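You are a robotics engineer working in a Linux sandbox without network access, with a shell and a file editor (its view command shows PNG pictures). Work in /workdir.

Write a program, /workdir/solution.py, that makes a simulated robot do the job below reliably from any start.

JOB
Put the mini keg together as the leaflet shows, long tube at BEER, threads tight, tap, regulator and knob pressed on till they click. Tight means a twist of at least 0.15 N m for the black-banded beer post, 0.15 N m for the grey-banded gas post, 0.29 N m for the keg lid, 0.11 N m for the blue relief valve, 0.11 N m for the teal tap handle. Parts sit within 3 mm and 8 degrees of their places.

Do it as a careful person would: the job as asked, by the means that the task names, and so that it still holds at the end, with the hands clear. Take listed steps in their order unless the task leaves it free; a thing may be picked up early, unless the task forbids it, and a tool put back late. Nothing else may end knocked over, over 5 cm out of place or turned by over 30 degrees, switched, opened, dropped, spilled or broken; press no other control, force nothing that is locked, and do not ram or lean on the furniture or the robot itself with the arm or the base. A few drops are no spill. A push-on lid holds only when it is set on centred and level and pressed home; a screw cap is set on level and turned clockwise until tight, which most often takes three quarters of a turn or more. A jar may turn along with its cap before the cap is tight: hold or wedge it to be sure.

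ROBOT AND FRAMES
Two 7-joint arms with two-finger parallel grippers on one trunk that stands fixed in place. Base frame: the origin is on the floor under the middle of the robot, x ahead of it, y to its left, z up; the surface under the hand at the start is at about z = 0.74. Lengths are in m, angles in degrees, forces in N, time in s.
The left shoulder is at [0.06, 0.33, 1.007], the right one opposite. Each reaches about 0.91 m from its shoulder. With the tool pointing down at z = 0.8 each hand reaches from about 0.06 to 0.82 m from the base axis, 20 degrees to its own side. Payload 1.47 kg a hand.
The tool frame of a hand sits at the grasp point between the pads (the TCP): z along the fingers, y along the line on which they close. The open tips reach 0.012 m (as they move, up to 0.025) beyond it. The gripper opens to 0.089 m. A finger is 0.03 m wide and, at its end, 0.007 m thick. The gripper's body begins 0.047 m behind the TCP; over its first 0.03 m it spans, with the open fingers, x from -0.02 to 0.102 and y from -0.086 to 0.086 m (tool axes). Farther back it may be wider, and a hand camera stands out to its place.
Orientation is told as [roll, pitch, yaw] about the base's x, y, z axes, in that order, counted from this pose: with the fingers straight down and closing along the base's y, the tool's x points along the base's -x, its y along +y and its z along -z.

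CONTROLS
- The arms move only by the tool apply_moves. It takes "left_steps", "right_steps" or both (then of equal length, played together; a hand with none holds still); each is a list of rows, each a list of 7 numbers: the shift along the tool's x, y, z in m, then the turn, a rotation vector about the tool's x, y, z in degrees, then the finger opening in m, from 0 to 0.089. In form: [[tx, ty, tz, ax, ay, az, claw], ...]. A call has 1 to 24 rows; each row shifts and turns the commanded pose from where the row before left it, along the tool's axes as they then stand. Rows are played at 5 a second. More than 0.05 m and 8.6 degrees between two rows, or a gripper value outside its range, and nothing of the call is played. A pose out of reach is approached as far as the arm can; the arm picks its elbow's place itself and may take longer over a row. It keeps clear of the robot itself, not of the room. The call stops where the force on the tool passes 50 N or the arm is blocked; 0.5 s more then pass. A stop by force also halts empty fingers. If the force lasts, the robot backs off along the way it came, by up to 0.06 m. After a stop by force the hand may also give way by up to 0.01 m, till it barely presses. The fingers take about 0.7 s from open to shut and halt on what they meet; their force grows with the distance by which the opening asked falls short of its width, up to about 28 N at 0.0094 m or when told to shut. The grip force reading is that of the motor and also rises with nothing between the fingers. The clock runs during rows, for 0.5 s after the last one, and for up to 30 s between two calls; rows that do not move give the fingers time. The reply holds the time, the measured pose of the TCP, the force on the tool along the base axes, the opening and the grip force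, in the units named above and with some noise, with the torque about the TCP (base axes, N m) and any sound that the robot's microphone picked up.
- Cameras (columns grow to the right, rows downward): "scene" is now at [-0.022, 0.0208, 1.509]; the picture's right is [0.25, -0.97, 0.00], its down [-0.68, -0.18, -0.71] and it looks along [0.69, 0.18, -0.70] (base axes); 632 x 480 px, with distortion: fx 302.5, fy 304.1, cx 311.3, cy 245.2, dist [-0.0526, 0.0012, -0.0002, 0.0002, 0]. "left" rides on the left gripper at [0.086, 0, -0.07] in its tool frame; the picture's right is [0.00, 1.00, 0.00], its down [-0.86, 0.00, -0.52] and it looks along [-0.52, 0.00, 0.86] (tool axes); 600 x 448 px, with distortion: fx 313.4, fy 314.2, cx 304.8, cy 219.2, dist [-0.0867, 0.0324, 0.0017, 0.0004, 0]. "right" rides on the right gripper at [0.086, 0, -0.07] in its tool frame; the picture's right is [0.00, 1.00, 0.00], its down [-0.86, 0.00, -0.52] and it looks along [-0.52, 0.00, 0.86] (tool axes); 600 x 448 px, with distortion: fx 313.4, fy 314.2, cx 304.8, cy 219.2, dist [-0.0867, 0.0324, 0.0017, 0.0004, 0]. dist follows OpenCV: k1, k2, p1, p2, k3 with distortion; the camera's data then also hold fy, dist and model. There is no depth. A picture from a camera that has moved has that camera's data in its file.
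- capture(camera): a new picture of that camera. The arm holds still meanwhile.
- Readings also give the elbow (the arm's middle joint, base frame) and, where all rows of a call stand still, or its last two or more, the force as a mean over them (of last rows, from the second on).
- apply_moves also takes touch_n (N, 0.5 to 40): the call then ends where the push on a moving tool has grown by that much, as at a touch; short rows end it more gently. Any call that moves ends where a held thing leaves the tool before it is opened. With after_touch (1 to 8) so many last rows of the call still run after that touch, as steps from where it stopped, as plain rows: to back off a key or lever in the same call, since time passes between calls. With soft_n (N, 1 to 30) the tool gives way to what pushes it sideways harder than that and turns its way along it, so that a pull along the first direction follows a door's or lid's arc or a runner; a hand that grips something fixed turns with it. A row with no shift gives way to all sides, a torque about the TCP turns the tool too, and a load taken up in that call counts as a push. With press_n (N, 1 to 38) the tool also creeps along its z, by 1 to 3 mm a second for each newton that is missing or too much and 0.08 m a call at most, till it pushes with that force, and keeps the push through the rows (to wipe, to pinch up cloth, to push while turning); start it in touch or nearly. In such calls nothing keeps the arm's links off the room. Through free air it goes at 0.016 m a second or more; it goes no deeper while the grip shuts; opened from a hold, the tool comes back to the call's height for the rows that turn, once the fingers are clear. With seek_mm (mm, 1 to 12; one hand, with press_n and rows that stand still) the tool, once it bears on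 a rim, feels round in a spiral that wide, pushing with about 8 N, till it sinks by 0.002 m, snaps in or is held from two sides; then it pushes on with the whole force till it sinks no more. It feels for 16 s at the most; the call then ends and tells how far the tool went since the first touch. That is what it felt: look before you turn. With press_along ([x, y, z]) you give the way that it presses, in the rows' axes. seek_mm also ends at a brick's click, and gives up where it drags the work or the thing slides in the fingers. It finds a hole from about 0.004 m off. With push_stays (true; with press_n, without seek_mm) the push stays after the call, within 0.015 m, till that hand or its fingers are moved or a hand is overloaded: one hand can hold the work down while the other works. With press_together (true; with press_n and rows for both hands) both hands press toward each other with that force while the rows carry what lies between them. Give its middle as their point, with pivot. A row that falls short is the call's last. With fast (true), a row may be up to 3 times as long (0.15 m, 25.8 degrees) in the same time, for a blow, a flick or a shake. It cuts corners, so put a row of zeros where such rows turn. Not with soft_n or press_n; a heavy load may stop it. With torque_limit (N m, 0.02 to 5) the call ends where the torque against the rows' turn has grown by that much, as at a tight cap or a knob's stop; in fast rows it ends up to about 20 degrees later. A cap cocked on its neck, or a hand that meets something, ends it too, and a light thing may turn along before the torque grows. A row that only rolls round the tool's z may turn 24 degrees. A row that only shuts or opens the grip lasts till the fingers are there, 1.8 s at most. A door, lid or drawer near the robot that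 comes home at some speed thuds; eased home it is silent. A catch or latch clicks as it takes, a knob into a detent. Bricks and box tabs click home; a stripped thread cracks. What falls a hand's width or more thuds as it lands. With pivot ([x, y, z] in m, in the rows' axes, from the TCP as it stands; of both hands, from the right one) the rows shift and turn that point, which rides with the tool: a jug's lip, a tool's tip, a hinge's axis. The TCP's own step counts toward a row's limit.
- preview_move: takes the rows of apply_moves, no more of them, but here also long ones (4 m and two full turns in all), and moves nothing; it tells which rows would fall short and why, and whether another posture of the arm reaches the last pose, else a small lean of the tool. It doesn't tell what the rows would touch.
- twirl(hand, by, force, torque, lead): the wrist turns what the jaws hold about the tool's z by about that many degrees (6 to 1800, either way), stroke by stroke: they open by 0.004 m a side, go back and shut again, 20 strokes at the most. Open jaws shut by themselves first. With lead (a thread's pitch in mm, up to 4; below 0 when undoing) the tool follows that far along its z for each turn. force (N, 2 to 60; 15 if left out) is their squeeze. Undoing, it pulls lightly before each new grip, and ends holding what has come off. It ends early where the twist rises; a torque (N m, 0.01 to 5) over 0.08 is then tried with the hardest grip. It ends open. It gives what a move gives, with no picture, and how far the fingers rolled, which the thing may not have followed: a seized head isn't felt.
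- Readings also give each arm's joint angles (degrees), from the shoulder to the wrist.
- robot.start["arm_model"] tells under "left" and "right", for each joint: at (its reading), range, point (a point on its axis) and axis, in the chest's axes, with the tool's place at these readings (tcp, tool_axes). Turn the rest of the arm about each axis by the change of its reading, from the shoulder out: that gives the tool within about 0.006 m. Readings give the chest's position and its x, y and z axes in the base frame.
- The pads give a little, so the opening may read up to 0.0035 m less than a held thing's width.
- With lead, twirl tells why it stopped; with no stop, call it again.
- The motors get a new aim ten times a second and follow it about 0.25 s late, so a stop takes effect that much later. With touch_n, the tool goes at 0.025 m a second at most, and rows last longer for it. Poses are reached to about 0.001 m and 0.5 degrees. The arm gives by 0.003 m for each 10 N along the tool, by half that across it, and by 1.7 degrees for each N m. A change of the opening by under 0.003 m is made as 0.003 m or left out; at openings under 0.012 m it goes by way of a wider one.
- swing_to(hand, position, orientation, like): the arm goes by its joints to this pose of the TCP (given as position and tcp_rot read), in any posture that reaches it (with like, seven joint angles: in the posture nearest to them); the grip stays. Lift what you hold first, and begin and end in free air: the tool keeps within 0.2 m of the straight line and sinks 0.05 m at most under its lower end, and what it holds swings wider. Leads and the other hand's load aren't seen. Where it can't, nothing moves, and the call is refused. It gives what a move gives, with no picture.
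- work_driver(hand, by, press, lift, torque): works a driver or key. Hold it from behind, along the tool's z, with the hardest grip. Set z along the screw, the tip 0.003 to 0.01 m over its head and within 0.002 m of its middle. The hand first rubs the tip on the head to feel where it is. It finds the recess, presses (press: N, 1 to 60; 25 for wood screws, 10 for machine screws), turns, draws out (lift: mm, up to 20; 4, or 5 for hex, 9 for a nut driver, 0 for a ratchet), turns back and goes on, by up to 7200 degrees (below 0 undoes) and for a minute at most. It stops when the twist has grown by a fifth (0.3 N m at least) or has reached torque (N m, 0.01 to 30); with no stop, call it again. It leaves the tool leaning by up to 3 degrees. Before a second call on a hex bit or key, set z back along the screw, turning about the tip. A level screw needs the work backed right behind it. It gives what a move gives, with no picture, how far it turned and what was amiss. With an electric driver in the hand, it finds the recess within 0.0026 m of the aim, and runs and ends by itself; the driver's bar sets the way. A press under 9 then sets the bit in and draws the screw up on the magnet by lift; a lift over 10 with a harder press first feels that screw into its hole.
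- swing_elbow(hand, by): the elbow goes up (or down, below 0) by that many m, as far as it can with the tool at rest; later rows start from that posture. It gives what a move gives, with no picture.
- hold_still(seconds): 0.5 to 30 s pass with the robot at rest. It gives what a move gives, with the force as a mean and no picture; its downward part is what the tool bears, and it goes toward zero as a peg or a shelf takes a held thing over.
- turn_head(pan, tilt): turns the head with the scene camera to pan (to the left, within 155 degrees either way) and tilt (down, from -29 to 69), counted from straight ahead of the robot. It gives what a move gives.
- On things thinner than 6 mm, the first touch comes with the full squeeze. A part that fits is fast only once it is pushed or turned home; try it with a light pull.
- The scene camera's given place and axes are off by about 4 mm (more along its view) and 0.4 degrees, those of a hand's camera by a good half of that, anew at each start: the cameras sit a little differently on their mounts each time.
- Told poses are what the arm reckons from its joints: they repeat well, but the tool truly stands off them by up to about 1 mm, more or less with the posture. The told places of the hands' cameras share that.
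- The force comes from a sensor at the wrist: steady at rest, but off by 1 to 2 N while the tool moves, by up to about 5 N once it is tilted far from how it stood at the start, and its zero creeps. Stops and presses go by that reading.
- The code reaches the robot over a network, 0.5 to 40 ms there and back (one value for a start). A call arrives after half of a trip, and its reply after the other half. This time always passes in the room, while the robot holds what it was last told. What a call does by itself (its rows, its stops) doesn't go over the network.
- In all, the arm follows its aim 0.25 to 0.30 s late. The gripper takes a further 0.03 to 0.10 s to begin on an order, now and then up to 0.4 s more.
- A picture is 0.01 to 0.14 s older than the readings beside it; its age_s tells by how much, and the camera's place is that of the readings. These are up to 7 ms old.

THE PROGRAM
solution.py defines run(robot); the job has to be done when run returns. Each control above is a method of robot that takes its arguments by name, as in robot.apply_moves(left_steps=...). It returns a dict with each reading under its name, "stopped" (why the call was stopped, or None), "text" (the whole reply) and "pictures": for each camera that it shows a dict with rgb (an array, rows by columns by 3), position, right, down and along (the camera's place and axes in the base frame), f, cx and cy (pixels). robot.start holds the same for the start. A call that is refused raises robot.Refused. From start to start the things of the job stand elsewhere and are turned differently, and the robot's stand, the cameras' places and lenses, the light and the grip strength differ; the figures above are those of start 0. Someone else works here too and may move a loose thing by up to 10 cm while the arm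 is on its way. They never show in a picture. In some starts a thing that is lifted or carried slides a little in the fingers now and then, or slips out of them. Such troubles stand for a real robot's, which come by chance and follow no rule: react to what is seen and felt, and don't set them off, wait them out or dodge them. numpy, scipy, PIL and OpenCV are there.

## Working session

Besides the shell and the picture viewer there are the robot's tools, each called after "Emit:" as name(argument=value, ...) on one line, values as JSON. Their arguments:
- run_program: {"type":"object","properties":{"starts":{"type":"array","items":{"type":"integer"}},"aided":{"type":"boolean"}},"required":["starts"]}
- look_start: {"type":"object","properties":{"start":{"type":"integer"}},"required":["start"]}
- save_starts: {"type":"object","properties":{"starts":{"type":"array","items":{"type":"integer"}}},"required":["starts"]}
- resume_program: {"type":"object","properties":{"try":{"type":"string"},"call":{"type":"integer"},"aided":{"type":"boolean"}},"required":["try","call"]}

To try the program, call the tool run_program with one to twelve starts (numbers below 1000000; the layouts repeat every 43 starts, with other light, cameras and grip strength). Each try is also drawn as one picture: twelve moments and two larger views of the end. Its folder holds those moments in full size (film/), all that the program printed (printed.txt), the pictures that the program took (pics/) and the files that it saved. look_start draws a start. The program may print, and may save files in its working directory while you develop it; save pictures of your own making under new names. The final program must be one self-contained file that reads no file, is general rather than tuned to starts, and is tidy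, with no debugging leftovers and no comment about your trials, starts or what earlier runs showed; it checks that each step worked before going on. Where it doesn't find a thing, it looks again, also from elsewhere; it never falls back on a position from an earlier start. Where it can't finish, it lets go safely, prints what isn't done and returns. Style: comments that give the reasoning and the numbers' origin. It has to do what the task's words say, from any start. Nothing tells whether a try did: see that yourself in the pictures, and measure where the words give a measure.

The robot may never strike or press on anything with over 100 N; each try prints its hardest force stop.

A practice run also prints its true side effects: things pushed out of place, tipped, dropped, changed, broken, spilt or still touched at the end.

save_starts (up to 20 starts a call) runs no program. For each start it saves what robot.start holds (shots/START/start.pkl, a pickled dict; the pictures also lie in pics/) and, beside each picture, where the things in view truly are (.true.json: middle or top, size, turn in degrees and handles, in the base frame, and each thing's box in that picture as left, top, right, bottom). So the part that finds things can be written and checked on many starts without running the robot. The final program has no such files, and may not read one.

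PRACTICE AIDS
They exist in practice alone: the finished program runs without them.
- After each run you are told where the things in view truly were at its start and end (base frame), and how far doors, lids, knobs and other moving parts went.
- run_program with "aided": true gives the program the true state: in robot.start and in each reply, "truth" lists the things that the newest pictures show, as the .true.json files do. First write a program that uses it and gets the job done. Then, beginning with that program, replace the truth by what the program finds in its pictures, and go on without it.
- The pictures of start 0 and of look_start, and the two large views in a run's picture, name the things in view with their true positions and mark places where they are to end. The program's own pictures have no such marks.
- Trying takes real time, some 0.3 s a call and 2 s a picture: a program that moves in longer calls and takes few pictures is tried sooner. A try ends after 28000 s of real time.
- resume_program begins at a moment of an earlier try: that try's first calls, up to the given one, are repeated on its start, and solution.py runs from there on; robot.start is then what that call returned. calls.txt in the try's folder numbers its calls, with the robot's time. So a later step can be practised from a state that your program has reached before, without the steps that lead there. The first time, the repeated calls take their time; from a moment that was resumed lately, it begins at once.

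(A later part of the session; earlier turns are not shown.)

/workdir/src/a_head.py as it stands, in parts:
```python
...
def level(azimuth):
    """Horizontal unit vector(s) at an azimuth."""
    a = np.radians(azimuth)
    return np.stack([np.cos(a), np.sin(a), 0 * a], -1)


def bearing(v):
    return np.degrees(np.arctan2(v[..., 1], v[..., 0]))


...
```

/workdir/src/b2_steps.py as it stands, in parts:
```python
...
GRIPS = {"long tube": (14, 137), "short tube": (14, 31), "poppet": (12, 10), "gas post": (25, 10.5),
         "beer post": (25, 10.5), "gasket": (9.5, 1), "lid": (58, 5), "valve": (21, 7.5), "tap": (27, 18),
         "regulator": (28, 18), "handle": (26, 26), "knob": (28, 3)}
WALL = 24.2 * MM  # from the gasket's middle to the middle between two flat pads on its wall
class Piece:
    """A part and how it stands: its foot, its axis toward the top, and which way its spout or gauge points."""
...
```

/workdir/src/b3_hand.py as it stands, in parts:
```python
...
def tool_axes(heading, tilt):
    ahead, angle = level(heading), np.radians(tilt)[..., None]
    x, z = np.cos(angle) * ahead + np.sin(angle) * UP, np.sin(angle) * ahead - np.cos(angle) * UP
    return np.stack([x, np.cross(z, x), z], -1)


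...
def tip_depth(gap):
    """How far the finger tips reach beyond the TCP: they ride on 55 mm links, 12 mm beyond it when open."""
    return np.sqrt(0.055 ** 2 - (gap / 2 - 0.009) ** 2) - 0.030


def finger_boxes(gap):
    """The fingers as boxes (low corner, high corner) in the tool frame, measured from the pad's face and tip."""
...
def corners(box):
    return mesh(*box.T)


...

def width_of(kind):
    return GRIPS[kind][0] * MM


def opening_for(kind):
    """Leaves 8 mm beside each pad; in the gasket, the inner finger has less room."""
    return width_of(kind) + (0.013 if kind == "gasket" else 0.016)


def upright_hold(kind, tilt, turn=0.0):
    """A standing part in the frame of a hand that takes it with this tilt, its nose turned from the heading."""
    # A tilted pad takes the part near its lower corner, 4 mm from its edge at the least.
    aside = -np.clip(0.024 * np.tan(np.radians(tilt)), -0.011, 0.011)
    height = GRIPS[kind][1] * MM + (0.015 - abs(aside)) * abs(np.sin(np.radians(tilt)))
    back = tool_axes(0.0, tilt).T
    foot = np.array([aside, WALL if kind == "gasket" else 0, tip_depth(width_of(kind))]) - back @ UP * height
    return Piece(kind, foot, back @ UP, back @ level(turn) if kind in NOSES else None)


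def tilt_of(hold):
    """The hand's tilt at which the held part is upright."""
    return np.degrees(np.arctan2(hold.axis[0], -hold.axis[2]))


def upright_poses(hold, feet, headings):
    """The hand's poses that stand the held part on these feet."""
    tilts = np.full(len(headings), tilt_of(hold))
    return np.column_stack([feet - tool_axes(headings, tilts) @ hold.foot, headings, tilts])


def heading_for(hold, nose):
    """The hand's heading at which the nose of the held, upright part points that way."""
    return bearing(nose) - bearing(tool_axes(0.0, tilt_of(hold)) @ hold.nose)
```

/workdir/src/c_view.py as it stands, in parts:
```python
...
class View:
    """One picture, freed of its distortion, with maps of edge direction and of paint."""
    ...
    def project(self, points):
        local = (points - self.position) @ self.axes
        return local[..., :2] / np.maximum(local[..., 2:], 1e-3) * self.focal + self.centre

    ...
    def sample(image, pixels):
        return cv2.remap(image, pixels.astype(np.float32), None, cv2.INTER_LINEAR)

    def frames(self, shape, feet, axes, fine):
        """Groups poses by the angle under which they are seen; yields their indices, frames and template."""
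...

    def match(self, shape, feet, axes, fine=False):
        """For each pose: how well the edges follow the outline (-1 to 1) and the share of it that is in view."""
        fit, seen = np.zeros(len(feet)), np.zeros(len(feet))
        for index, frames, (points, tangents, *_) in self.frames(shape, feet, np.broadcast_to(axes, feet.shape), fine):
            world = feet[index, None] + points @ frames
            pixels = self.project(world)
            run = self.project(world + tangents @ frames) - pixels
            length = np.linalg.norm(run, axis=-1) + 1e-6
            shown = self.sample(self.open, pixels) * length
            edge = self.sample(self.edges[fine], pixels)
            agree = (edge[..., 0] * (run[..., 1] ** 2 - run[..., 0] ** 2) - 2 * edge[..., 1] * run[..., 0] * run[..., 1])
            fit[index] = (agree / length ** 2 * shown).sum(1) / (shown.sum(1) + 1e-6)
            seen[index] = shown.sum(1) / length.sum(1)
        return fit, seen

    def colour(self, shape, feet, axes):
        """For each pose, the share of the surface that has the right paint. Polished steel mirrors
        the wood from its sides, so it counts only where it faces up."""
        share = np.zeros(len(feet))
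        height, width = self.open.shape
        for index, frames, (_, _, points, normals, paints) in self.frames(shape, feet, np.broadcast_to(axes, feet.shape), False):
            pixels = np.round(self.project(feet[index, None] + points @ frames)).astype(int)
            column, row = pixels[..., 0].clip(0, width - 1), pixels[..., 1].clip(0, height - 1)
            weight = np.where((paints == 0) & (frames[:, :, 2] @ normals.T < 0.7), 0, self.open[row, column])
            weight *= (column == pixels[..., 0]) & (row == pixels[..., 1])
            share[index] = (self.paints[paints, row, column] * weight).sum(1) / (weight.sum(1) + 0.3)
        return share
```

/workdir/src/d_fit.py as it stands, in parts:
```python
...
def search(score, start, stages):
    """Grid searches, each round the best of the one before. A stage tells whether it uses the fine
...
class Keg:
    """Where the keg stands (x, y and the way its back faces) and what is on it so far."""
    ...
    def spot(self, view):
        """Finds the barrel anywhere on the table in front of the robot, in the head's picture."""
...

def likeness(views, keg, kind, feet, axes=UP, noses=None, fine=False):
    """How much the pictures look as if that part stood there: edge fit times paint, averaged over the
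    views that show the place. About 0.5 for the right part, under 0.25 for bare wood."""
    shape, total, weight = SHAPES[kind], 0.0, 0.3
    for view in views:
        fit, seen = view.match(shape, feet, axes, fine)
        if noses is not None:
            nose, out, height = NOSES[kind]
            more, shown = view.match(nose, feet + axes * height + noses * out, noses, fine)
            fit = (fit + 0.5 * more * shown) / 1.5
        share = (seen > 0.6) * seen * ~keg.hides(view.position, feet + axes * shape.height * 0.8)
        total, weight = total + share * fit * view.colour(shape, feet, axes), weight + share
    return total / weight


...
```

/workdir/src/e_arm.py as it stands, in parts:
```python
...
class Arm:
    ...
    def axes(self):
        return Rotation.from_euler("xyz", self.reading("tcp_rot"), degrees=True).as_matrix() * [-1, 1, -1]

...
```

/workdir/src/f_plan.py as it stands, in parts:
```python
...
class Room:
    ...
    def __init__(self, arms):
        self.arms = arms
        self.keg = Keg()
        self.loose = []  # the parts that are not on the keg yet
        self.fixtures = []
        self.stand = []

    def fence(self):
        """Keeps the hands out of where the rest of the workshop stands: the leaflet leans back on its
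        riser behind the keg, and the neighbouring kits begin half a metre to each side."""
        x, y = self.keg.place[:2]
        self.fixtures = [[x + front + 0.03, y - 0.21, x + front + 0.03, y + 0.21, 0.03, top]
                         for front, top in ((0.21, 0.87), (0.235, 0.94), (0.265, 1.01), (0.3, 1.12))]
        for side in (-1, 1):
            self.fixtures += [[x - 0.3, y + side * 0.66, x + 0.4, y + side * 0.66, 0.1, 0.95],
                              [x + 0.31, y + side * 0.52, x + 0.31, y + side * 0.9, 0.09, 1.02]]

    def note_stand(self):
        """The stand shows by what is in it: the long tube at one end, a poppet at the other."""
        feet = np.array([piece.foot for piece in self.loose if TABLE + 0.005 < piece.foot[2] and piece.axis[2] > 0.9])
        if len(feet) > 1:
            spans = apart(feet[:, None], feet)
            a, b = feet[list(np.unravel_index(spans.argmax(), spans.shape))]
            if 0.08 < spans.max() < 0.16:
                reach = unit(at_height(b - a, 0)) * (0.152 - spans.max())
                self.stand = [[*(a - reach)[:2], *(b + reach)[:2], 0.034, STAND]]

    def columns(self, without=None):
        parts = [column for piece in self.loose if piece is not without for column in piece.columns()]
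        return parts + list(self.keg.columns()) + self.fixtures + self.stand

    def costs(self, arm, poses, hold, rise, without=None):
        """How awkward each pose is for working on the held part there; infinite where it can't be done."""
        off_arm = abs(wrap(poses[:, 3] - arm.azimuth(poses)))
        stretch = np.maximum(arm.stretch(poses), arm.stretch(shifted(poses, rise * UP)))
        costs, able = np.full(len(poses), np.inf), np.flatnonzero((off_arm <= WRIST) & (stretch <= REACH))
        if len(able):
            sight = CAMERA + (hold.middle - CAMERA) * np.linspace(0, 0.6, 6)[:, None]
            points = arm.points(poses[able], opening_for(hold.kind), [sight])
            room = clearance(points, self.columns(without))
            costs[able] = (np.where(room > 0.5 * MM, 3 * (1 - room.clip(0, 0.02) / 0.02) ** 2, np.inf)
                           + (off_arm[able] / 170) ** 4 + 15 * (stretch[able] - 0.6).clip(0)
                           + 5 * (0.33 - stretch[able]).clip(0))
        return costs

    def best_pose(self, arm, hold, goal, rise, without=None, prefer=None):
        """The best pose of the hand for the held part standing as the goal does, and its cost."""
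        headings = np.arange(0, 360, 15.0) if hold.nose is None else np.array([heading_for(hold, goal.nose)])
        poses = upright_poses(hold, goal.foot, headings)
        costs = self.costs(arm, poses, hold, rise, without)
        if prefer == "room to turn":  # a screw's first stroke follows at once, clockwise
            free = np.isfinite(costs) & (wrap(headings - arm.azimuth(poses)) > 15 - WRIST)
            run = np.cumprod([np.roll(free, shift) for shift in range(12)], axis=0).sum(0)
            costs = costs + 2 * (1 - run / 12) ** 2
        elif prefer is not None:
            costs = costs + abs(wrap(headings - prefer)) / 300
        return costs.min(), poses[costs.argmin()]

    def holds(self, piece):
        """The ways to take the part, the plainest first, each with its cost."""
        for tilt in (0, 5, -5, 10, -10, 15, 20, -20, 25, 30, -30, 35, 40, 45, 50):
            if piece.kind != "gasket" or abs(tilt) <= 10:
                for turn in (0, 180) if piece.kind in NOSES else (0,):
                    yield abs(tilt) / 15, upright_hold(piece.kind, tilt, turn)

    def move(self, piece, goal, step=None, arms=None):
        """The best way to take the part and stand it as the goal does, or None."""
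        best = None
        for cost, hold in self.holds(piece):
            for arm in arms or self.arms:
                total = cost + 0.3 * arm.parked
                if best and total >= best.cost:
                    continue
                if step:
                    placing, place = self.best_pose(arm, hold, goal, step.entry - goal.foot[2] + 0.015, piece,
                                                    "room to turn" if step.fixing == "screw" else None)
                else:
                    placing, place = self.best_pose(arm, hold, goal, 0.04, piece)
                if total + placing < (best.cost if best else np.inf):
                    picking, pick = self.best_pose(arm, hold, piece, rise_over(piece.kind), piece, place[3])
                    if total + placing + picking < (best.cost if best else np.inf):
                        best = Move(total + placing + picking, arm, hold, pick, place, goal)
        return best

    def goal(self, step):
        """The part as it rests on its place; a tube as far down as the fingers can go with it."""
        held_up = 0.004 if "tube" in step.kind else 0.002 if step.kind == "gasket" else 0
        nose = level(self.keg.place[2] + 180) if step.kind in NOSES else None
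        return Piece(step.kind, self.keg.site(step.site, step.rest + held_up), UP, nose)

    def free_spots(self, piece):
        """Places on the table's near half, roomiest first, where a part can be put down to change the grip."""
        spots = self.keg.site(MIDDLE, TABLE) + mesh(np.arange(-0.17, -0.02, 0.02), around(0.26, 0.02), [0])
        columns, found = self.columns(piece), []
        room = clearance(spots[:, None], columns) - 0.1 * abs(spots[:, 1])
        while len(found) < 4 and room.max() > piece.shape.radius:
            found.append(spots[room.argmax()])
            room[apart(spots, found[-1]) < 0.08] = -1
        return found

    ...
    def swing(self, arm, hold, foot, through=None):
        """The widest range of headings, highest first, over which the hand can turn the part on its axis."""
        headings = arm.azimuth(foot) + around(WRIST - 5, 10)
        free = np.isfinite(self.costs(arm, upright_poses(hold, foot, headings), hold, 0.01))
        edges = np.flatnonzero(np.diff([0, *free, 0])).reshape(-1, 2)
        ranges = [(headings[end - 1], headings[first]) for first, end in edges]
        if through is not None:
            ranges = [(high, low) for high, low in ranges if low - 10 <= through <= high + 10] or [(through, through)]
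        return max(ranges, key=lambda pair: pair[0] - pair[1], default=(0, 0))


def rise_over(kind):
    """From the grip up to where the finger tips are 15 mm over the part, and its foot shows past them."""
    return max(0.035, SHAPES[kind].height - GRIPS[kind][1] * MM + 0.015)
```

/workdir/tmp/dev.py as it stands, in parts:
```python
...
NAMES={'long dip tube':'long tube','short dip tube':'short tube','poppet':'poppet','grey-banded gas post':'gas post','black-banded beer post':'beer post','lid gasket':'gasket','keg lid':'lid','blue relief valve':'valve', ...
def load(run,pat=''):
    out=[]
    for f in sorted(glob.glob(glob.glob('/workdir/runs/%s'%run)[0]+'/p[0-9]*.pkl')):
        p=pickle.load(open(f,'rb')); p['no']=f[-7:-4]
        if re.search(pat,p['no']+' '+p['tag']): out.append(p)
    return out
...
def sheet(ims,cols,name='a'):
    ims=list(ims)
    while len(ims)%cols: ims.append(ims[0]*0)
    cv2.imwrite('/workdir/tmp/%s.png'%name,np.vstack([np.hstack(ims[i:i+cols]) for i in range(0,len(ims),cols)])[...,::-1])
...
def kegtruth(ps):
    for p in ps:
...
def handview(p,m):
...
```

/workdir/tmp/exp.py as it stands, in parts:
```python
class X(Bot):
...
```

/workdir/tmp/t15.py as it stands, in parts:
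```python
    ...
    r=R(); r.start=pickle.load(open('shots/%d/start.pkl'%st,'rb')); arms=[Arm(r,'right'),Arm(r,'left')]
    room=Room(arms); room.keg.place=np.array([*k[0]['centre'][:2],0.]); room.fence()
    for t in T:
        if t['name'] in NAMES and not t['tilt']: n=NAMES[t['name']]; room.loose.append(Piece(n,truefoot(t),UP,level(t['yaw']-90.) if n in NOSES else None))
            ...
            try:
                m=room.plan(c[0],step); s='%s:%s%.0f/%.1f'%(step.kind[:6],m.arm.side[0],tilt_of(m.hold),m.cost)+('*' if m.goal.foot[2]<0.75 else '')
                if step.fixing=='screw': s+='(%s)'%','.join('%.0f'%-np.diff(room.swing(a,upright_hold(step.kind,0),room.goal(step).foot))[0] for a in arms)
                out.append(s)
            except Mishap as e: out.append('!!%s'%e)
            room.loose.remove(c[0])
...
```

```bash
cd /workdir && sed -i "s|except Mishap as e: out.append('!!%s'%e)|except Mishap as e: out.append('!!%s %s nose %s'%(e,(c[0].foot-room.keg.site(0,0))[:2],c[0].nose is not None and bearing(c[0].nose).round()))|; s|out.append(s)|(m.cost>5 or '*' in s) and out.append(s+str((c[0].foot-room.keg.site(0,0))[:2]))|" tmp/t15.py && (python3 tmp/t15.py 0 16 > /tmp/a.txt & python3 tmp/t15.py 16 32 > /tmp/b.txt; wait; cat /tmp/a.txt /tmp/b.txt)
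```

```text
0 [0.6 0.1] 3s 
1 [0.6  0.05] 7s !!no grip reaches the beer post [ 0.174 -0.031] nose False
2 [ 0.65 -0.05] 3s 
3 [0.55 0.05] 11s !!no grip reaches the tap [ 0.1442 -0.068 ] nose -61.0
4 [0.55 0.  ] 14s !!no grip reaches the gas post [0.213 0.209] nose False !!no grip reaches the tap [ 0.0259 -0.1473] nose -174.0
5 [ 0.55 -0.05] 7s !!no grip reaches the short tube [0.232 0.198] nose False
6 [0.55 0.  ] 4s 
7 [0.55 0.  ] 5s 
8 [0.6 0. ] 4s valve:l50/5.0(320,320)[-0.133  0.017]
10 [0.55 0.05] 11s short :l50/5.5[0.163 0.083] !!no grip reaches the tap [ 0.1609 -0.1715] nose 104.0
11 [0.65 0.1 ] 12s tap:r0/0.8*[ 0.0569 -0.1748] !!no grip reaches the regulator [ 0.1409 -0.2655] nose -89.0
12 [0.55 0.  ] 4s 
13 [0.6  0.05] 12s !!no grip reaches the lid [ 0.157 -0.041] nose False !!no grip reaches the tap [ 0.1763 -0.1237] nose 163.0
14 [0.55 0.  ] 4s 
15 [0.55 0.05] 4s 
16 [0.55 0.05] 5s 
17 [0.55 0.1 ] 7s !!no grip reaches the lid [ 0.165 -0.085] nose False
18 [ 0.55 -0.05] 11s !!no grip reaches the tap [ 0.0353 -0.1419] nose -11.0
19 [ 0.55 -0.1 ] 11s !!no grip reaches the tap [ 0.1789 -0.1578] nose -108.0
20 [0.55 0.  ] 11s !!no grip reaches the tap [ 0.1622 -0.2057] nose 121.0
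21 [0.55 0.1 ] 3s 
22 [0.55 0.05] 4s 
23 [0.55 0.  ] 4s 
24 [0.55 0.  ] 12s !!no grip reaches the tap [ 0.0893 -0.1359] nose -11.0
25 [0.55 0.  ] 10s !!no grip reaches the regulator [ 0.2115 -0.2225] nose 174.0
26 [0.65 0.  ] 13s !!no grip reaches the tap [ 0.1073 -0.1507] nose -12.0 regula:r0/1.1*[ 0.0382 -0.1765]
27 [0.55 0.  ] 9s tap:r25/5.8[ 0.1458 -0.1889] !!no grip reaches the regulator [ 0.2285 -0.2785] nose 96.0
28 [ 0.55 -0.1 ] 7s !!no grip reaches the lid [ 0.152 -0.107] nose False
29 [0.6 0.1] 3s 
30 [0.55 0.1 ] 6s !!no grip reaches the short tube [0.222 0.248] nose False
```

```bash
cd /workdir && cat > tmp/t13.py <<'E'
exec(open('/workdir/tmp/dev.py').read())
M=pickle.load(open('tmp/mounts.pkl','rb'))
ims=[]
for st in (0,2,11,19,26,27,21):
  allp=load('015_start%d'%st); k=kegtruth(allp); L={}
  for p in allp:
    for t in p['truth']:
        if t['name'] not in NAMES: L[t['name']]=t
  print(st,[(n,(np.array(t['centre'])-k)[:2].round(3).tolist(),t.get('yaw')) for n,t in L.items() if 'leaf' in n or 'riser' in n or 'card' in n])
print({n:((np.array(t['centre'])-k)[:2].round(3).tolist(),t.get('size'),t.get('foot_top_z')) for n,t in L.items()})
allp=load('015_start21')
im=allp[-1]['rgb'][60:260,0:632]
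a=cv2.resize(im,None,fx=2.5,fy=2.5,interpolation=cv2.INTER_CUBIC)
b=np.hstack([cv2.resize((255*(p['rgb']/255.)**0.7).astype(np.uint8),(790,590)) for p in allp if p['no'] in('003','010')])
cv2.imwrite('tmp/a.png',np.vstack([a,b])[...,::-1])
E
python3 tmp/t13.py
```

```text
0 [('leaflet', [0.338, -0.026], -89.0), ('leaflet riser', [0.339, -0.026], -89.0)]
2 [('leaflet', [0.291, 0.032], -98.0), ('leaflet riser', [0.293, 0.032], -98.0)]
11 [('leaflet', [0.303, 0.022], -82.0), ('leaflet riser', [0.304, 0.022], -82.0)]
19 [('leaflet', [0.321, -0.041], -91.0), ('leaflet riser', [0.322, -0.041], -91.0)]
26 [('leaflet', [0.308, -0.052], -96.0), ('leaflet riser', [0.309, -0.052], -96.0)]
27 [('leaflet', [0.335, 0.046], -91.0)]
21 [('leaflet', [0.313, 0.003], -90.0), ('leaflet riser', [0.314, 0.003], -90.0)]
{'mini keg': ([0.0, 0.0], [0.204, 0.204, 0.207], [0.74, 0.947]), 'leaflet': ([0.313, 0.003], [0.42, 0.193, 0.265], [0.84, 1.105]), 'valve rest': ([-0.03, -0.27], [0.04, 0.04, 0.01], [0.74, 0.75]), 'leaflet riser': ([0.314, 0.003], [0.44, 0.2, 0.1], [0.74, 0.84]), 'tube stand': ([0.038, 0.286], [0.19, 0.06, 0.028], [0.74, 0.768]), 'new washer': ([-0.04, -0.5], [0.02, 0.019, 0.008], [0.752, 0.76]), 'washer block': ([-0.04, -0.5], [0.06, 0.06, 0.018], [0.74, 0.758]), 'worn washer': ([-0.14, -0.5], [0.02, 0.019, 0.008], [0.74, 0.748]), 'knurled bonnet': ([-0.14, -0.6], [0.03, 0.03, 0.02], [0.74, 0.76]), 'red gas hose': ([-0.04, 0.509], None, None), 'red hose plug': ([0.041, 0.599], [0.018, 0.016, 0.049], [0.74, 0.756]), 'blue gas hose': ([-0.155, 0.509], None, None), 'blue hose plug': ([-0.121, 0.599], [0.018, 0.016, 0.049], [0.74, 0.756])}
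```

View /workdir/tmp/a.png

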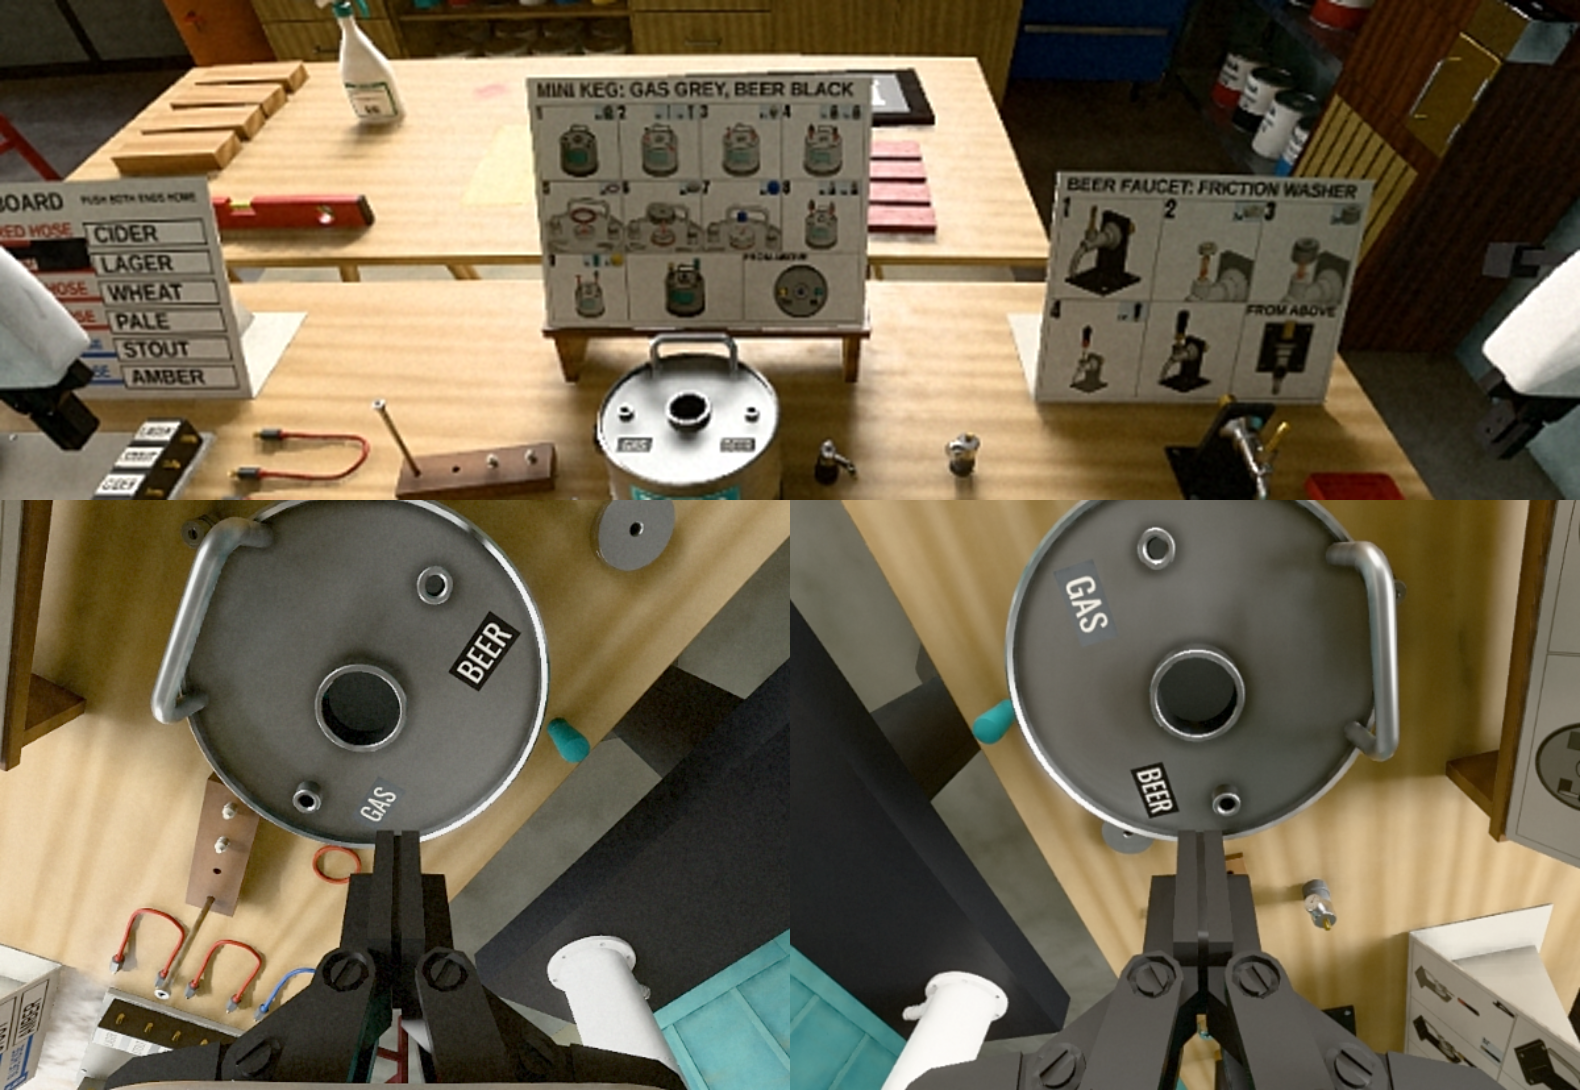

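```bash
cd /workdir && python3 - <<'E'
s=open('src/c_view.py').read()
a=s.index('    def match(self'); b=s.index('    def colour(')
s=s[:a]+'''    def follows(self, points, tangents, fine):
        """For each set of points on lines: how well the picture's edges follow them (-1 to 1), and the share in view."""
        pixels = self.project(points)
        run = self.project(points + tangents) - pixels
        length = np.linalg.norm(run, axis=-1) + 1e-6
        shown = self.sample(self.open, pixels) * length
        edge = self.sample(self.edges[fine], pixels)
        agree = edge[..., 0] * (run[..., 1] ** 2 - run[..., 0] ** 2) - 2 * edge[..., 1] * run[..., 0] * run[..., 1]
        return (agree / length ** 2 * shown).sum(1) / (shown.sum(1) + 1e-6), shown.sum(1) / length.sum(1)

    def match(self, shape, feet, axes, fine=False):
        """The same for the outline of a shape in each of many poses."""
        fit, seen = np.zeros(len(feet)), np.zeros(len(feet))
        for index, frames, (points, tangents, *_) in self.frames(shape, feet, np.broadcast_to(axes, feet.shape), fine):
            fit[index], seen[index] = self.follows(feet[index, None] + points @ frames, tangents @ frames, fine)
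        return fit, seen

'''+s[b:]
open('src/c_view.py','w').write(s)
E
cat > tmp/t16.py <<'E'
exec(open('/workdir/tmp/dev.py').read())
M=pickle.load(open('tmp/mounts.pkl','rb'))
def wire(lean,thick=0.012,inset=0.004,top=1.105):
    L=[[(0,-.22,.84),(0,.22,.84)],[(0,-.22,.84-thick),(0,.22,.84-thick)],[(inset,-.21,.84),(lean,-.21,top)],[(inset,.21,.84),(lean,.21,top)],[(lean,-.21,top),(lean,.21,top)]]
    L=np.array(L,float); u=(np.arange(20)+.5)/20
    return (L[:,0,None]+(L[:,1]-L[:,0])[:,None]*u[:,None]).reshape(-1,3),np.repeat((L[:,1]-L[:,0])/20,20,0)
def sc(vs,P,T,X,fine=False):
    R=np.stack([level(X[:,2]),level(X[:,2]+90),np.broadcast_to(UP,(len(X),3))],1); W=(X*[1,1,0])[:,None]+P@R; S=0;N=0.3
    for v in vs:
        f,s=v.follows(W,T@R,fine); S=S+f*s; N=N+s
    return S/N
for st in (0,2,11,19,26,27,21):
  allp=load('015_start%d'%st); k=kegtruth(allp)
  L=[t for p in allp for t in p['truth'] if t['name']=='leaflet'][0]; yaw=L['yaw']+90.; x0=np.array(L['centre'])*[1,1,0]-0.099*level(yaw); x0[2]=yaw
  sv=View(allp[-1]); keg=Keg(); keg.spot(sv); off=np.r_[(k-keg.place)[:2],0]
  out=[]
  for lean in (0.10,0.11,0.12,0.13):
    P,T=wire(lean); x,s=search(lambda X,f:sc([sv],P,T,X,f),np.array([k[0]+.215,k[1],0]),[(False,(.05,.004),(.08,.004),(12,1.5)),(True,(.004,.001),(.004,.001),(1.5,.5))])
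    out.append('%.2f %s'%(s,((x+off-x0)*[1000,1000,1]).round(0)))
  hv=[handview(p,M[st,p['cam']][0]) for p in allp if p['tag']=='keg']
  P,T=wire(0.12); x,s=search(lambda X,f:sc(hv,P,T,X,f),x0,[(False,(.016,.001),(.016,.002),(2,.5))])
  print(st,' | '.join(out),' hand %.2f'%s,((x-x0)*[1000,1000,1]).round(1))
E
python3 tmp/t16.py
```

```text
0 0.30 [30.  8. -4.] | 0.35 [25.  6. -2.] | 0.39 [16.  6. -2.] | 0.42 [10.  6. -2.]  hand 0.38 [4.  4.  0.5]
2 0.31 [33. -2. -2.] | 0.36 [24. -2. -2.] | 0.39 [15. -1. -2.] | 0.41 [12. -1. -1.]  hand 0.34 [ 4. -6.  1.]
11 0.35 [ 4. -1.  0.] | 0.34 [32.  3.  1.] | 0.42 [29.  4.  0.] | 0.42 [24.  4.  0.]  hand 0.34 [16.   8.   0.5]
19 0.37 [ 5. -4.  1.] | 0.36 [27. -1. -0.] | 0.42 [20. -4.  1.] | 0.45 [11. -4.  1.]  hand 0.42 [  3. -12.   0.]
26 0.30 [31.  1. -2.] | 0.38 [25. -0. -0.] | 0.41 [22.  1. -0.] | 0.40 [ 6. -0.  0.]  hand 0.35 [ 4.  -4.   0.5]
27 0.42 [11.  1. -0.] | 0.43 [ 8. -1.  0.] | 0.34 [ 5. -1.  0.] | 0.33 [21. -3.  2.]  hand 0.42 [3. 2. 0.]
21 0.37 [ 1. -2. -0.] | 0.31 [31.  4. -4.] | 0.39 [22.  0. -2.] | 0.40 [14. -3. -1.]  hand 0.43 [ 4.  14.  -0.5]
```

```bash
cd /workdir && python3 - <<'E'
s=open('tmp/t16.py').read()
s=s[:s.index('for st in')]+'''
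D=[];ims=[]
for st in (0,2,11,19,26,27,21):
  allp=load('015_start%d'%st); k=kegtruth(allp)
  L=[t for p in allp for t in p['truth'] if t['name']=='leaflet'][0]; yaw=L['yaw']+90.; x0=np.array(L['centre'])*[1,1,0]-0.099*level(yaw); x0[2]=yaw
  sv=View(allp[-1]); keg=Keg(); keg.spot(sv); off=np.r_[(k-keg.place)[:2],0]
  hv=[handview(p,M[st,p['cam']][0]) for p in allp if p['cam']!='scene']
  D.append((sv,hv,x0,off))
def line(a,b):
    L=np.array([[a,b]],float); u=(np.arange(20)+.5)/20
    return (L[:,0,None]+(L[:,1]-L[:,0])[:,None]*u[:,None]).reshape(-1,3),np.repeat((L[:,1]-L[:,0])/20,20,0)
print('top',[(l,round(np.mean([sc([sv],*line((l,-.2,1.105),(l,.2,1.105)),(x0-off)[None])[0] for sv,hv,x0,off in D]),2)) for l in np.arange(0.10,0.2,0.005).round(3)])
for z in (0.84,0.834,0.828,0.822):
  print(z,[(l,round(np.mean([sc(hv,*line((l/1000,-.2,z),(l/1000,.2,z)),x0[None],True)[0] for sv,hv,x0,off in D]),2)) for l in range(-8,14,2)])
for sv,hv,x0,off in D[1:4]:
  for v,x in ((sv,x0-off),(hv[0],x0),(hv[2],x0)):
    im=np.ascontiguousarray((255*(v.rgb.clip(0,255)/255)**0.7).astype(np.uint8)); P,T=wire(0.155)
    for q in v.project(x*[1,1,0]+P@np.array([level(x[2]),level(x[2]+90),UP])):
        if abs(q).max()<2000: cv2.circle(im,tuple(int(round(a)) for a in q),1,(255,0,255),-1)
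    ims.append(cv2.resize(im[40:264,180:480],None,fx=2,fy=2) if v is sv else im)
sheet(ims,3)
'''
open('tmp/t17.py','w').write(s)
E
python3 tmp/t17.py | sed 's/np.float64//g; s/[()]//g'
```

```text
top [0.1, 0.24, 0.105, 0.12, 0.11, 0.01, 0.115, -0.05, 0.12, -0.03, 0.125, 0.05, 0.13, 0.17, 0.135, 0.3, 0.14, 0.41, 0.145, 0.51, 0.15, 0.59, 0.155, 0.65, 0.16, 0.68, 0.165, 0.7, 0.17, 0.68, 0.175, 0.64, 0.18, 0.6, 0.185, 0.55, 0.19, 0.52, 0.195, 0.49]
0.84 [-8, 0.31, -6, 0.23, -4, 0.22, -2, 0.19, 0, 0.28, 2, 0.34, 4, 0.47, 6, 0.49, 8, 0.53, 10, 0.47, 12, 0.29]
0.834 [-8, 0.28, -6, 0.42, -4, 0.44, -2, 0.34, 0, 0.22, 2, 0.23, 4, 0.21, 6, 0.3, 8, 0.34, 10, 0.45, 12, 0.51]
0.828 [-8, 0.1, -6, 0.09, -4, 0.17, -2, 0.35, 0, 0.51, 2, 0.46, 4, 0.37, 6, 0.24, 8, 0.24, 10, 0.22, 12, 0.27]
0.822 [-8, 0.12, -6, 0.12, -4, 0.11, -2, 0.11, 0, 0.12, 2, 0.22, 4, 0.4, 6, 0.52, 8, 0.46, 10, 0.38, 12, 0.25]
```

View /workdir/tmp/a.png

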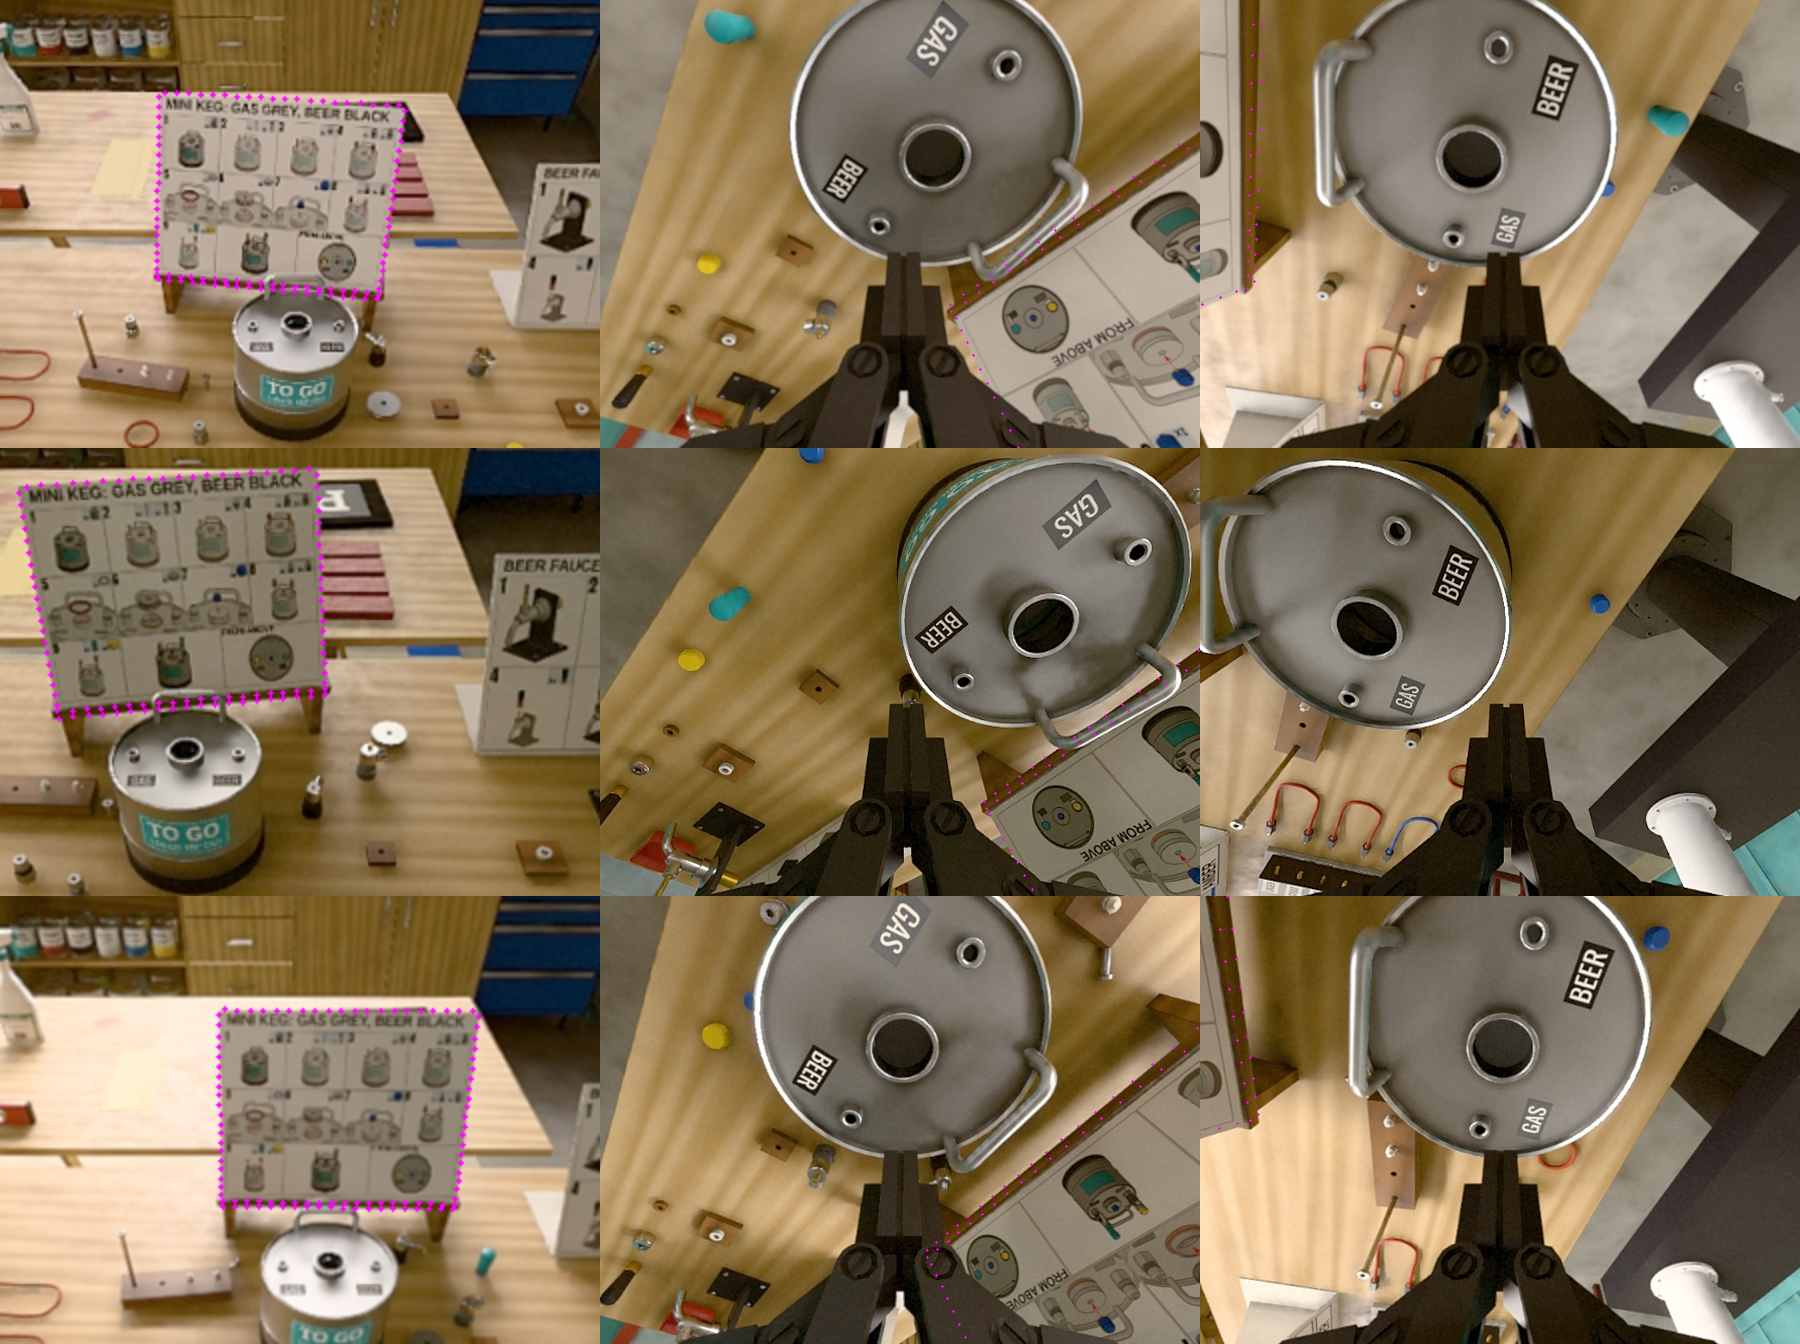

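```bash
cd /workdir && python3 - <<'E'
s=open('src/d_fit.py').read()
s=s.replace('''def likeness(''','''class Leaflet:
    """The leaflet, 0.42 wide, leans back by 30 degrees on a riser 0.1 high; parts can stand close to it.
    Its place is the middle of the riser's front edge and the way its back faces."""
    LINES = np.array([[[0, -0.22, 0.828], [0, 0.22, 0.828]], [[0.007, -0.21, 0.84], [0.007, 0.21, 0.84]],
                      [[0.007, -0.21, 0.84], [0.16, -0.21, 1.105]], [[0.007, 0.21, 0.84], [0.16, 0.21, 1.105]],
                      [[0.16, -0.21, 1.105], [0.16, 0.21, 1.105]]])

    def __init__(self):
        self.place = np.array([2.0, 0, 0])

    def fit(self, views, start, span, turn):
        run = (self.LINES[:, 1] - self.LINES[:, 0]) / 20
        points = (self.LINES[:, :1] + run[:, None] * np.arange(0.5, 20)[:, None]).reshape(-1, 3)

        def score(places, fine):
            frames = np.stack([level(places[:, 2]), level(places[:, 2] + 90), 0 * places + UP], 1)
            world, tangents = (places * [1, 1, 0])[:, None] + points @ frames, np.repeat(run, 20, 0) @ frames
            fits = np.array([view.follows(world, tangents, fine) for view in views])
            return fits.prod(1).sum(0) / (fits[:, 1].sum(0) + 0.3)
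        self.place, fit = search(score, start, [(False, (span, span / 16), (span, span / 16), (turn, turn / 8)),
                                                (True, (span / 16, span / 64), (span / 16, span / 64), (1, 0.5))])
        return fit

    def clearance(self, points):
        offset = points - self.place * [1, 1, 0]
        back, aside, z = offset @ level(self.place[2]), offset @ level(self.place[2] + 90), points[..., 2]
        face = np.maximum(np.maximum(-back, z - 1.105), (z - 0.84) * 0.5 - back * 0.866)
        return np.maximum(face, abs(aside) - 0.22).min(1)


def likeness(''')
open('src/d_fit.py','w').write(s)

s=open('src/f_plan.py').read()
s=s.replace('''        self.keg = Keg()
''','''        self.keg, self.leaflet = Keg(), Leaflet()
''')
a=s.index('    def fence('); b=s.index('    def note_stand')
s=s[:a]+'''    def fence(self):
        """Keeps the hands away from the neighbouring kits and their cards, half a metre to each side of the keg."""
        x, y = self.keg.place[:2]
        for side, card in ((-1, 0.54), (1, 0.6)):
            self.fixtures += [[x - 0.3, y + side * 0.68, x + 0.4, y + side * 0.68, 0.1, 0.95],
                              [x + 0.29, y + side * card, x + 0.29, y + side * 0.9, 0.09, 1.0]]

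'''+s[b:]
s=s.replace('''    def columns(self, without=None):
        parts = [column for piece in self.loose if piece is not without for column in piece.columns()]
        return parts + list(self.keg.columns()) + self.fixtures + self.stand
''','''    def clearance(self, points, without=None):
        """For each set of points, the least distance to anything on the table but that part."""
        parts = [column for piece in self.loose if piece is not without for column in piece.columns()]
        columns = parts + list(self.keg.columns()) + self.fixtures + self.stand
        return np.minimum(clearance(points, columns), self.leaflet.clearance(points))
''')
s=s.replace("room = clearance(points, self.columns(without))","room = self.clearance(points, without)")
s=s.replace('''        columns, found = self.columns(piece), []
        room = clearance(spots[:, None], columns) - 0.1 * abs(spots[:, 1])
''','''        room, found = self.clearance(spots[:, None] + 0.015 * UP, piece) - 0.1 * abs(spots[:, 1]), []
''')
s=s.replace("opening_for(hold.kind)","hold.opening")
s=s.replace('''                    yield abs(tilt) / 15, upright_hold(piece.kind, tilt, turn)
''','''                    yield abs(tilt) / 15, Hold(piece.kind, tilt, turn)
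        # With the spout or gauge in the way of the fingers, the pin on top can be taken from any side.
        for tilt in (0, 10, -10, 20, 30, 40) if piece.kind in NOSES else ():
            for turn in np.arange(0, 360, 15.0):
                yield 3 + abs(tilt) / 15, Hold(piece.kind, tilt, turn, PINS[piece.kind])
''')
s=s.replace("rise_over(piece.kind)","hold.rise").replace("heading_for(hold, goal.nose)","hold.heading(goal.nose)").replace("upright_poses(hold, goal.foot, headings)","hold.poses(goal.foot, headings)").replace("upright_poses(hold, foot, headings)","hold.poses(foot, headings)")
s=s.replace("hold.nose is None","hold.piece.nose is None").replace("hold.middle","hold.piece.middle")
s=s[:s.index('\n\ndef rise_over')]
open('src/f_plan.py','w').write(s)

s=open('src/b3_hand.py').read()
s=s[:s.index('def width_of')]+'''class Hold:
    """A standing part in the frame of a hand that takes it with this tilt, its nose turned from the heading."""

    def __init__(self, kind, tilt, turn=0.0, grip=None):
        self.width, lowest = np.multiply(grip or GRIPS[kind], MM)
        # Open, the pads leave 7 mm to each side. From the rise on, the tips are over the part and its foot shows.
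        self.opening = self.width + 0.014
        self.rise = max(0.035, SHAPES[kind].height - lowest + 0.015)
        # A tilted pad takes the part near its lower corner, 4 mm from its edge at the least.
        aside = -np.clip(0.024 * np.tan(np.radians(tilt)), -0.011, 0.011)
        height = lowest + (0.015 - abs(aside)) * abs(np.sin(np.radians(tilt)))
        back = tool_axes(0.0, tilt).T
        foot = np.array([aside, WALL if kind == "gasket" else 0, tip_depth(self.width)]) - back @ UP * height
        self.piece = Piece(kind, foot, back @ UP, back @ level(turn) if kind in NOSES else None)

    @property
    def tilt(self):
        """The hand's tilt at which the part is upright."""
        return np.degrees(np.arctan2(self.piece.axis[0], -self.piece.axis[2]))

    def heading(self, nose):
        """The hand's heading at which the upright part's nose points that way."""
        return bearing(nose) - bearing(tool_axes(0.0, self.tilt) @ self.piece.nose)

    def poses(self, feet, headings):
        """The hand's poses that stand the part on these feet."""
        tilts = np.full(len(headings), self.tilt)
        return np.column_stack([feet - tool_axes(headings, tilts) @ self.piece.foot, headings, tilts])
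'''
open('src/b3_hand.py','w').write(s)
s=open('src/b2_steps.py').read()
s=s.replace('WALL =','PINS = {"tap": (8, 53.5), "regulator": (7, 53.5)}\nWALL =')
open('src/b2_steps.py','w').write(s)
s=open('tmp/t15.py').read()
s=s.replace("tilt_of(m.hold)","m.hold.tilt").replace("upright_hold(","Hold(").replace("room.fence()","""room.fence()
    f=room.leaflet.fit([View(r.start['pictures']['scene'])],room.keg.place+[0.215,0,0],0.064,12); L='L%.2f%s'%(f,(room.leaflet.place-room.keg.place).round(3))""").replace("print(st,","print(st,L,").replace("+('*' if","+('p' if m.hold.width<0.009 else '')+('*' if")
open('tmp/t15.py','w').write(s)
E
(python3 tmp/t15.py 0 16 > /tmp/a.txt & python3 tmp/t15.py 16 32 > /tmp/b.txt; wait; cat /tmp/a.txt /tmp/b.txt)
```

```text
0 L0.44[ 0.235 -0.029  1.   ] [0.6 0.1] 3s 
1 L0.41[ 0.257 -0.004 -1.5  ] [0.6  0.05] 7s !!no grip reaches the beer post [ 0.174 -0.031] nose False
2 L0.35[ 0.203  0.041 -7.   ] [ 0.65 -0.05] 3s poppet:l15/5.0[0.028 0.262]
3 L0.37[ 0.21   0.037 -7.   ] [0.55 0.05] 42s !!no grip reaches the tap [ 0.1442 -0.068 ] nose -61.0
4 L0.35[ 0.217 -0.068  3.5  ] [0.55 0.  ] 4s tap:r-10/5.1p[ 0.0259 -0.1473]
5 L0.50[ 0.215 -0.057  3.   ] [ 0.55 -0.05] 4s 
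6 L0.37[ 0.235  0.012 -1.   ] [0.55 0.  ] 3s 
7 L0.34[ 0.226  0.031 -4.   ] [0.55 0.  ] 4s 
8 L0.35[ 0.238 -0.013 -1.5  ] [0.6 0. ] 4s valve:l50/5.0(320,320)[-0.133  0.017]
10 L0.38[0.239 0.025 1.   ] [0.55 0.05] 3s 
11 L0.34[0.207 0.008 9.5  ] [0.65 0.1 ] 34s tap:r0/0.8*[ 0.0569 -0.1748] regula:r20/4.6p*[ 0.1409 -0.2655]
12 L0.45[0.227 0.008 0.5  ] [0.55 0.  ] 4s 
13 L0.45[0.223 0.057 2.   ] [0.6  0.05] 6s !!no grip reaches the lid [ 0.157 -0.041] nose False tap:r30/5.1p[ 0.1763 -0.1237]
14 L0.49[ 0.216  0.028 -1.5  ] [0.55 0.  ] 3s 
15 L0.37[ 0.231  0.063 -2.   ] [0.55 0.05] 4s 
16 L0.29[ 0.216 -0.068  1.   ] [0.55 0.05] 4s 
17 L0.42[ 0.232 -0.003  0.5  ] [0.55 0.1 ] 4s lid:r50/5.9(320,320)[ 0.165 -0.085]
18 L0.43[0.253 0.044 2.5  ] [ 0.55 -0.05] 4s tap:r-10/6.2p[ 0.0353 -0.1419]
19 L0.39[ 0.225 -0.034 -1.   ] [ 0.55 -0.1 ] 4s 
20 L0.28[ 0.196 -0.026  5.5  ] [0.55 0.  ] 5s 
21 L0.41[ 0.207 -0.004  0.   ] [0.55 0.1 ] 3s 
22 L0.18[ 0.163  0.065 12.5  ] [0.55 0.05] 4s poppet:l20/5.1[0.084 0.153]
23 L0.26[ 0.188  0.025 -3.5  ] [0.55 0.  ] 4s 
24 L0.42[ 0.213  0.046 -8.5  ] [0.55 0.  ] 4s 
25 L0.16[ 0.219 -0.061  3.5  ] [0.55 0.  ] 34s !!no grip reaches the regulator [ 0.2115 -0.2225] nose 174.0
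26 L0.33[ 0.201 -0.031 -4.   ] [0.65 0.  ] 25s tap:r10/4.2p*[ 0.1073 -0.1507] regula:r20/7.9p[ 0.0382 -0.1765]
27 L0.36[ 0.25  -0.015 -1.5  ] [0.55 0.  ] 4s regula:r-10/5.1p[ 0.2285 -0.2785]
28 L0.31[ 0.203 -0.002  5.5  ] [ 0.55 -0.1 ] 3s lid:r35/5.3(320,320)[ 0.152 -0.107]
29 L0.49[0.237 0.007 3.   ] [0.6 0.1] 3s 
30 L0.30[ 0.208 -0.068 -3.5  ] [0.55 0.1 ] 3s 
```

```bash
cd /workdir && cat > tmp/t18.py <<'E'
exec(open('/workdir/tmp/dev.py').read())
class R: pass
ims=[]
for st in (0,3,5,7,9,10,22,25):
    r=R(); r.start=pickle.load(open('shots/%d/start.pkl'%st,'rb')); v=View(r.start['pictures']['scene'])
    for h in ('left','right'):
        a=Arm(r,h); c=v.project(a.position-a.axes[:,2]*0.12)
        if not(80<c[0]<550 and 60<c[1]<400): continue
        k=2.2; M=np.array([[k,0,220-k*c[0]],[0,k,220-k*c[1]]]); im=cv2.warpAffine(v.rgb,M,(440,440),flags=cv2.INTER_CUBIC); im=(255*np.clip(im/255,0,1)**0.55).astype(np.uint8)
        for b in list(BODY_BOXES)+finger_boxes(a.gap):
            C=corners(b); P=k*(v.project(a.position+C@a.axes.T)-c)+220
            cv2.polylines(im,[cv2.convexHull(P.astype(np.int32))],True,(255,0,255),1)
        ims.append(im)
sheet(ims[:8],4)
E
python3 tmp/t18.py; python3 -c "
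import pickle,numpy as np
s=pickle.load(open('/workdir/shots/0/start.pkl','rb'))
m=s['arm_model']['left']
print(m)"
```

```text
{'at': [-52.52, -13.69, 0.84, 103.96, 0.2, 89.75, 128.35], 'range': [[-175.0, 175.0], [-116.0, 118.0], [-175.0, 175.0], [-3.0, 181.0], [-175.0, 175.0], [-95.0, 178.0], [-175.0, 175.0]], 'point': [[0.06, 0.33, 0.0], [0.06, 0.33, 0.0], [0.0178, 0.275, 0.2847], [0.0494, 0.315, 0.2971], [0.2621, 0.5839, 0.373], [0.2621, 0.5839, 0.373], [0.3092, 0.6435, 0.276]], 'axis': [[0.0, 0.0, -1.0], [-0.7936, 0.6085, 0.0], [0.144, 0.1878, -0.9716], [-0.7848, 0.6197, 0.0035], [-0.6197, -0.7848, 0.0047], [-0.7848, 0.6197, 0.0], [0.0002, 0.0002, 1.0]], 'slides': [False, False, False, False, False, False, False], 'tcp': [0.3092, 0.6435, 0.1262], 'tool_axes': [[-1.0, -0.0009, 0.0002], [-0.0009, 1.0, -0.0002], [-0.0002, -0.0002, -1.0]]}
```

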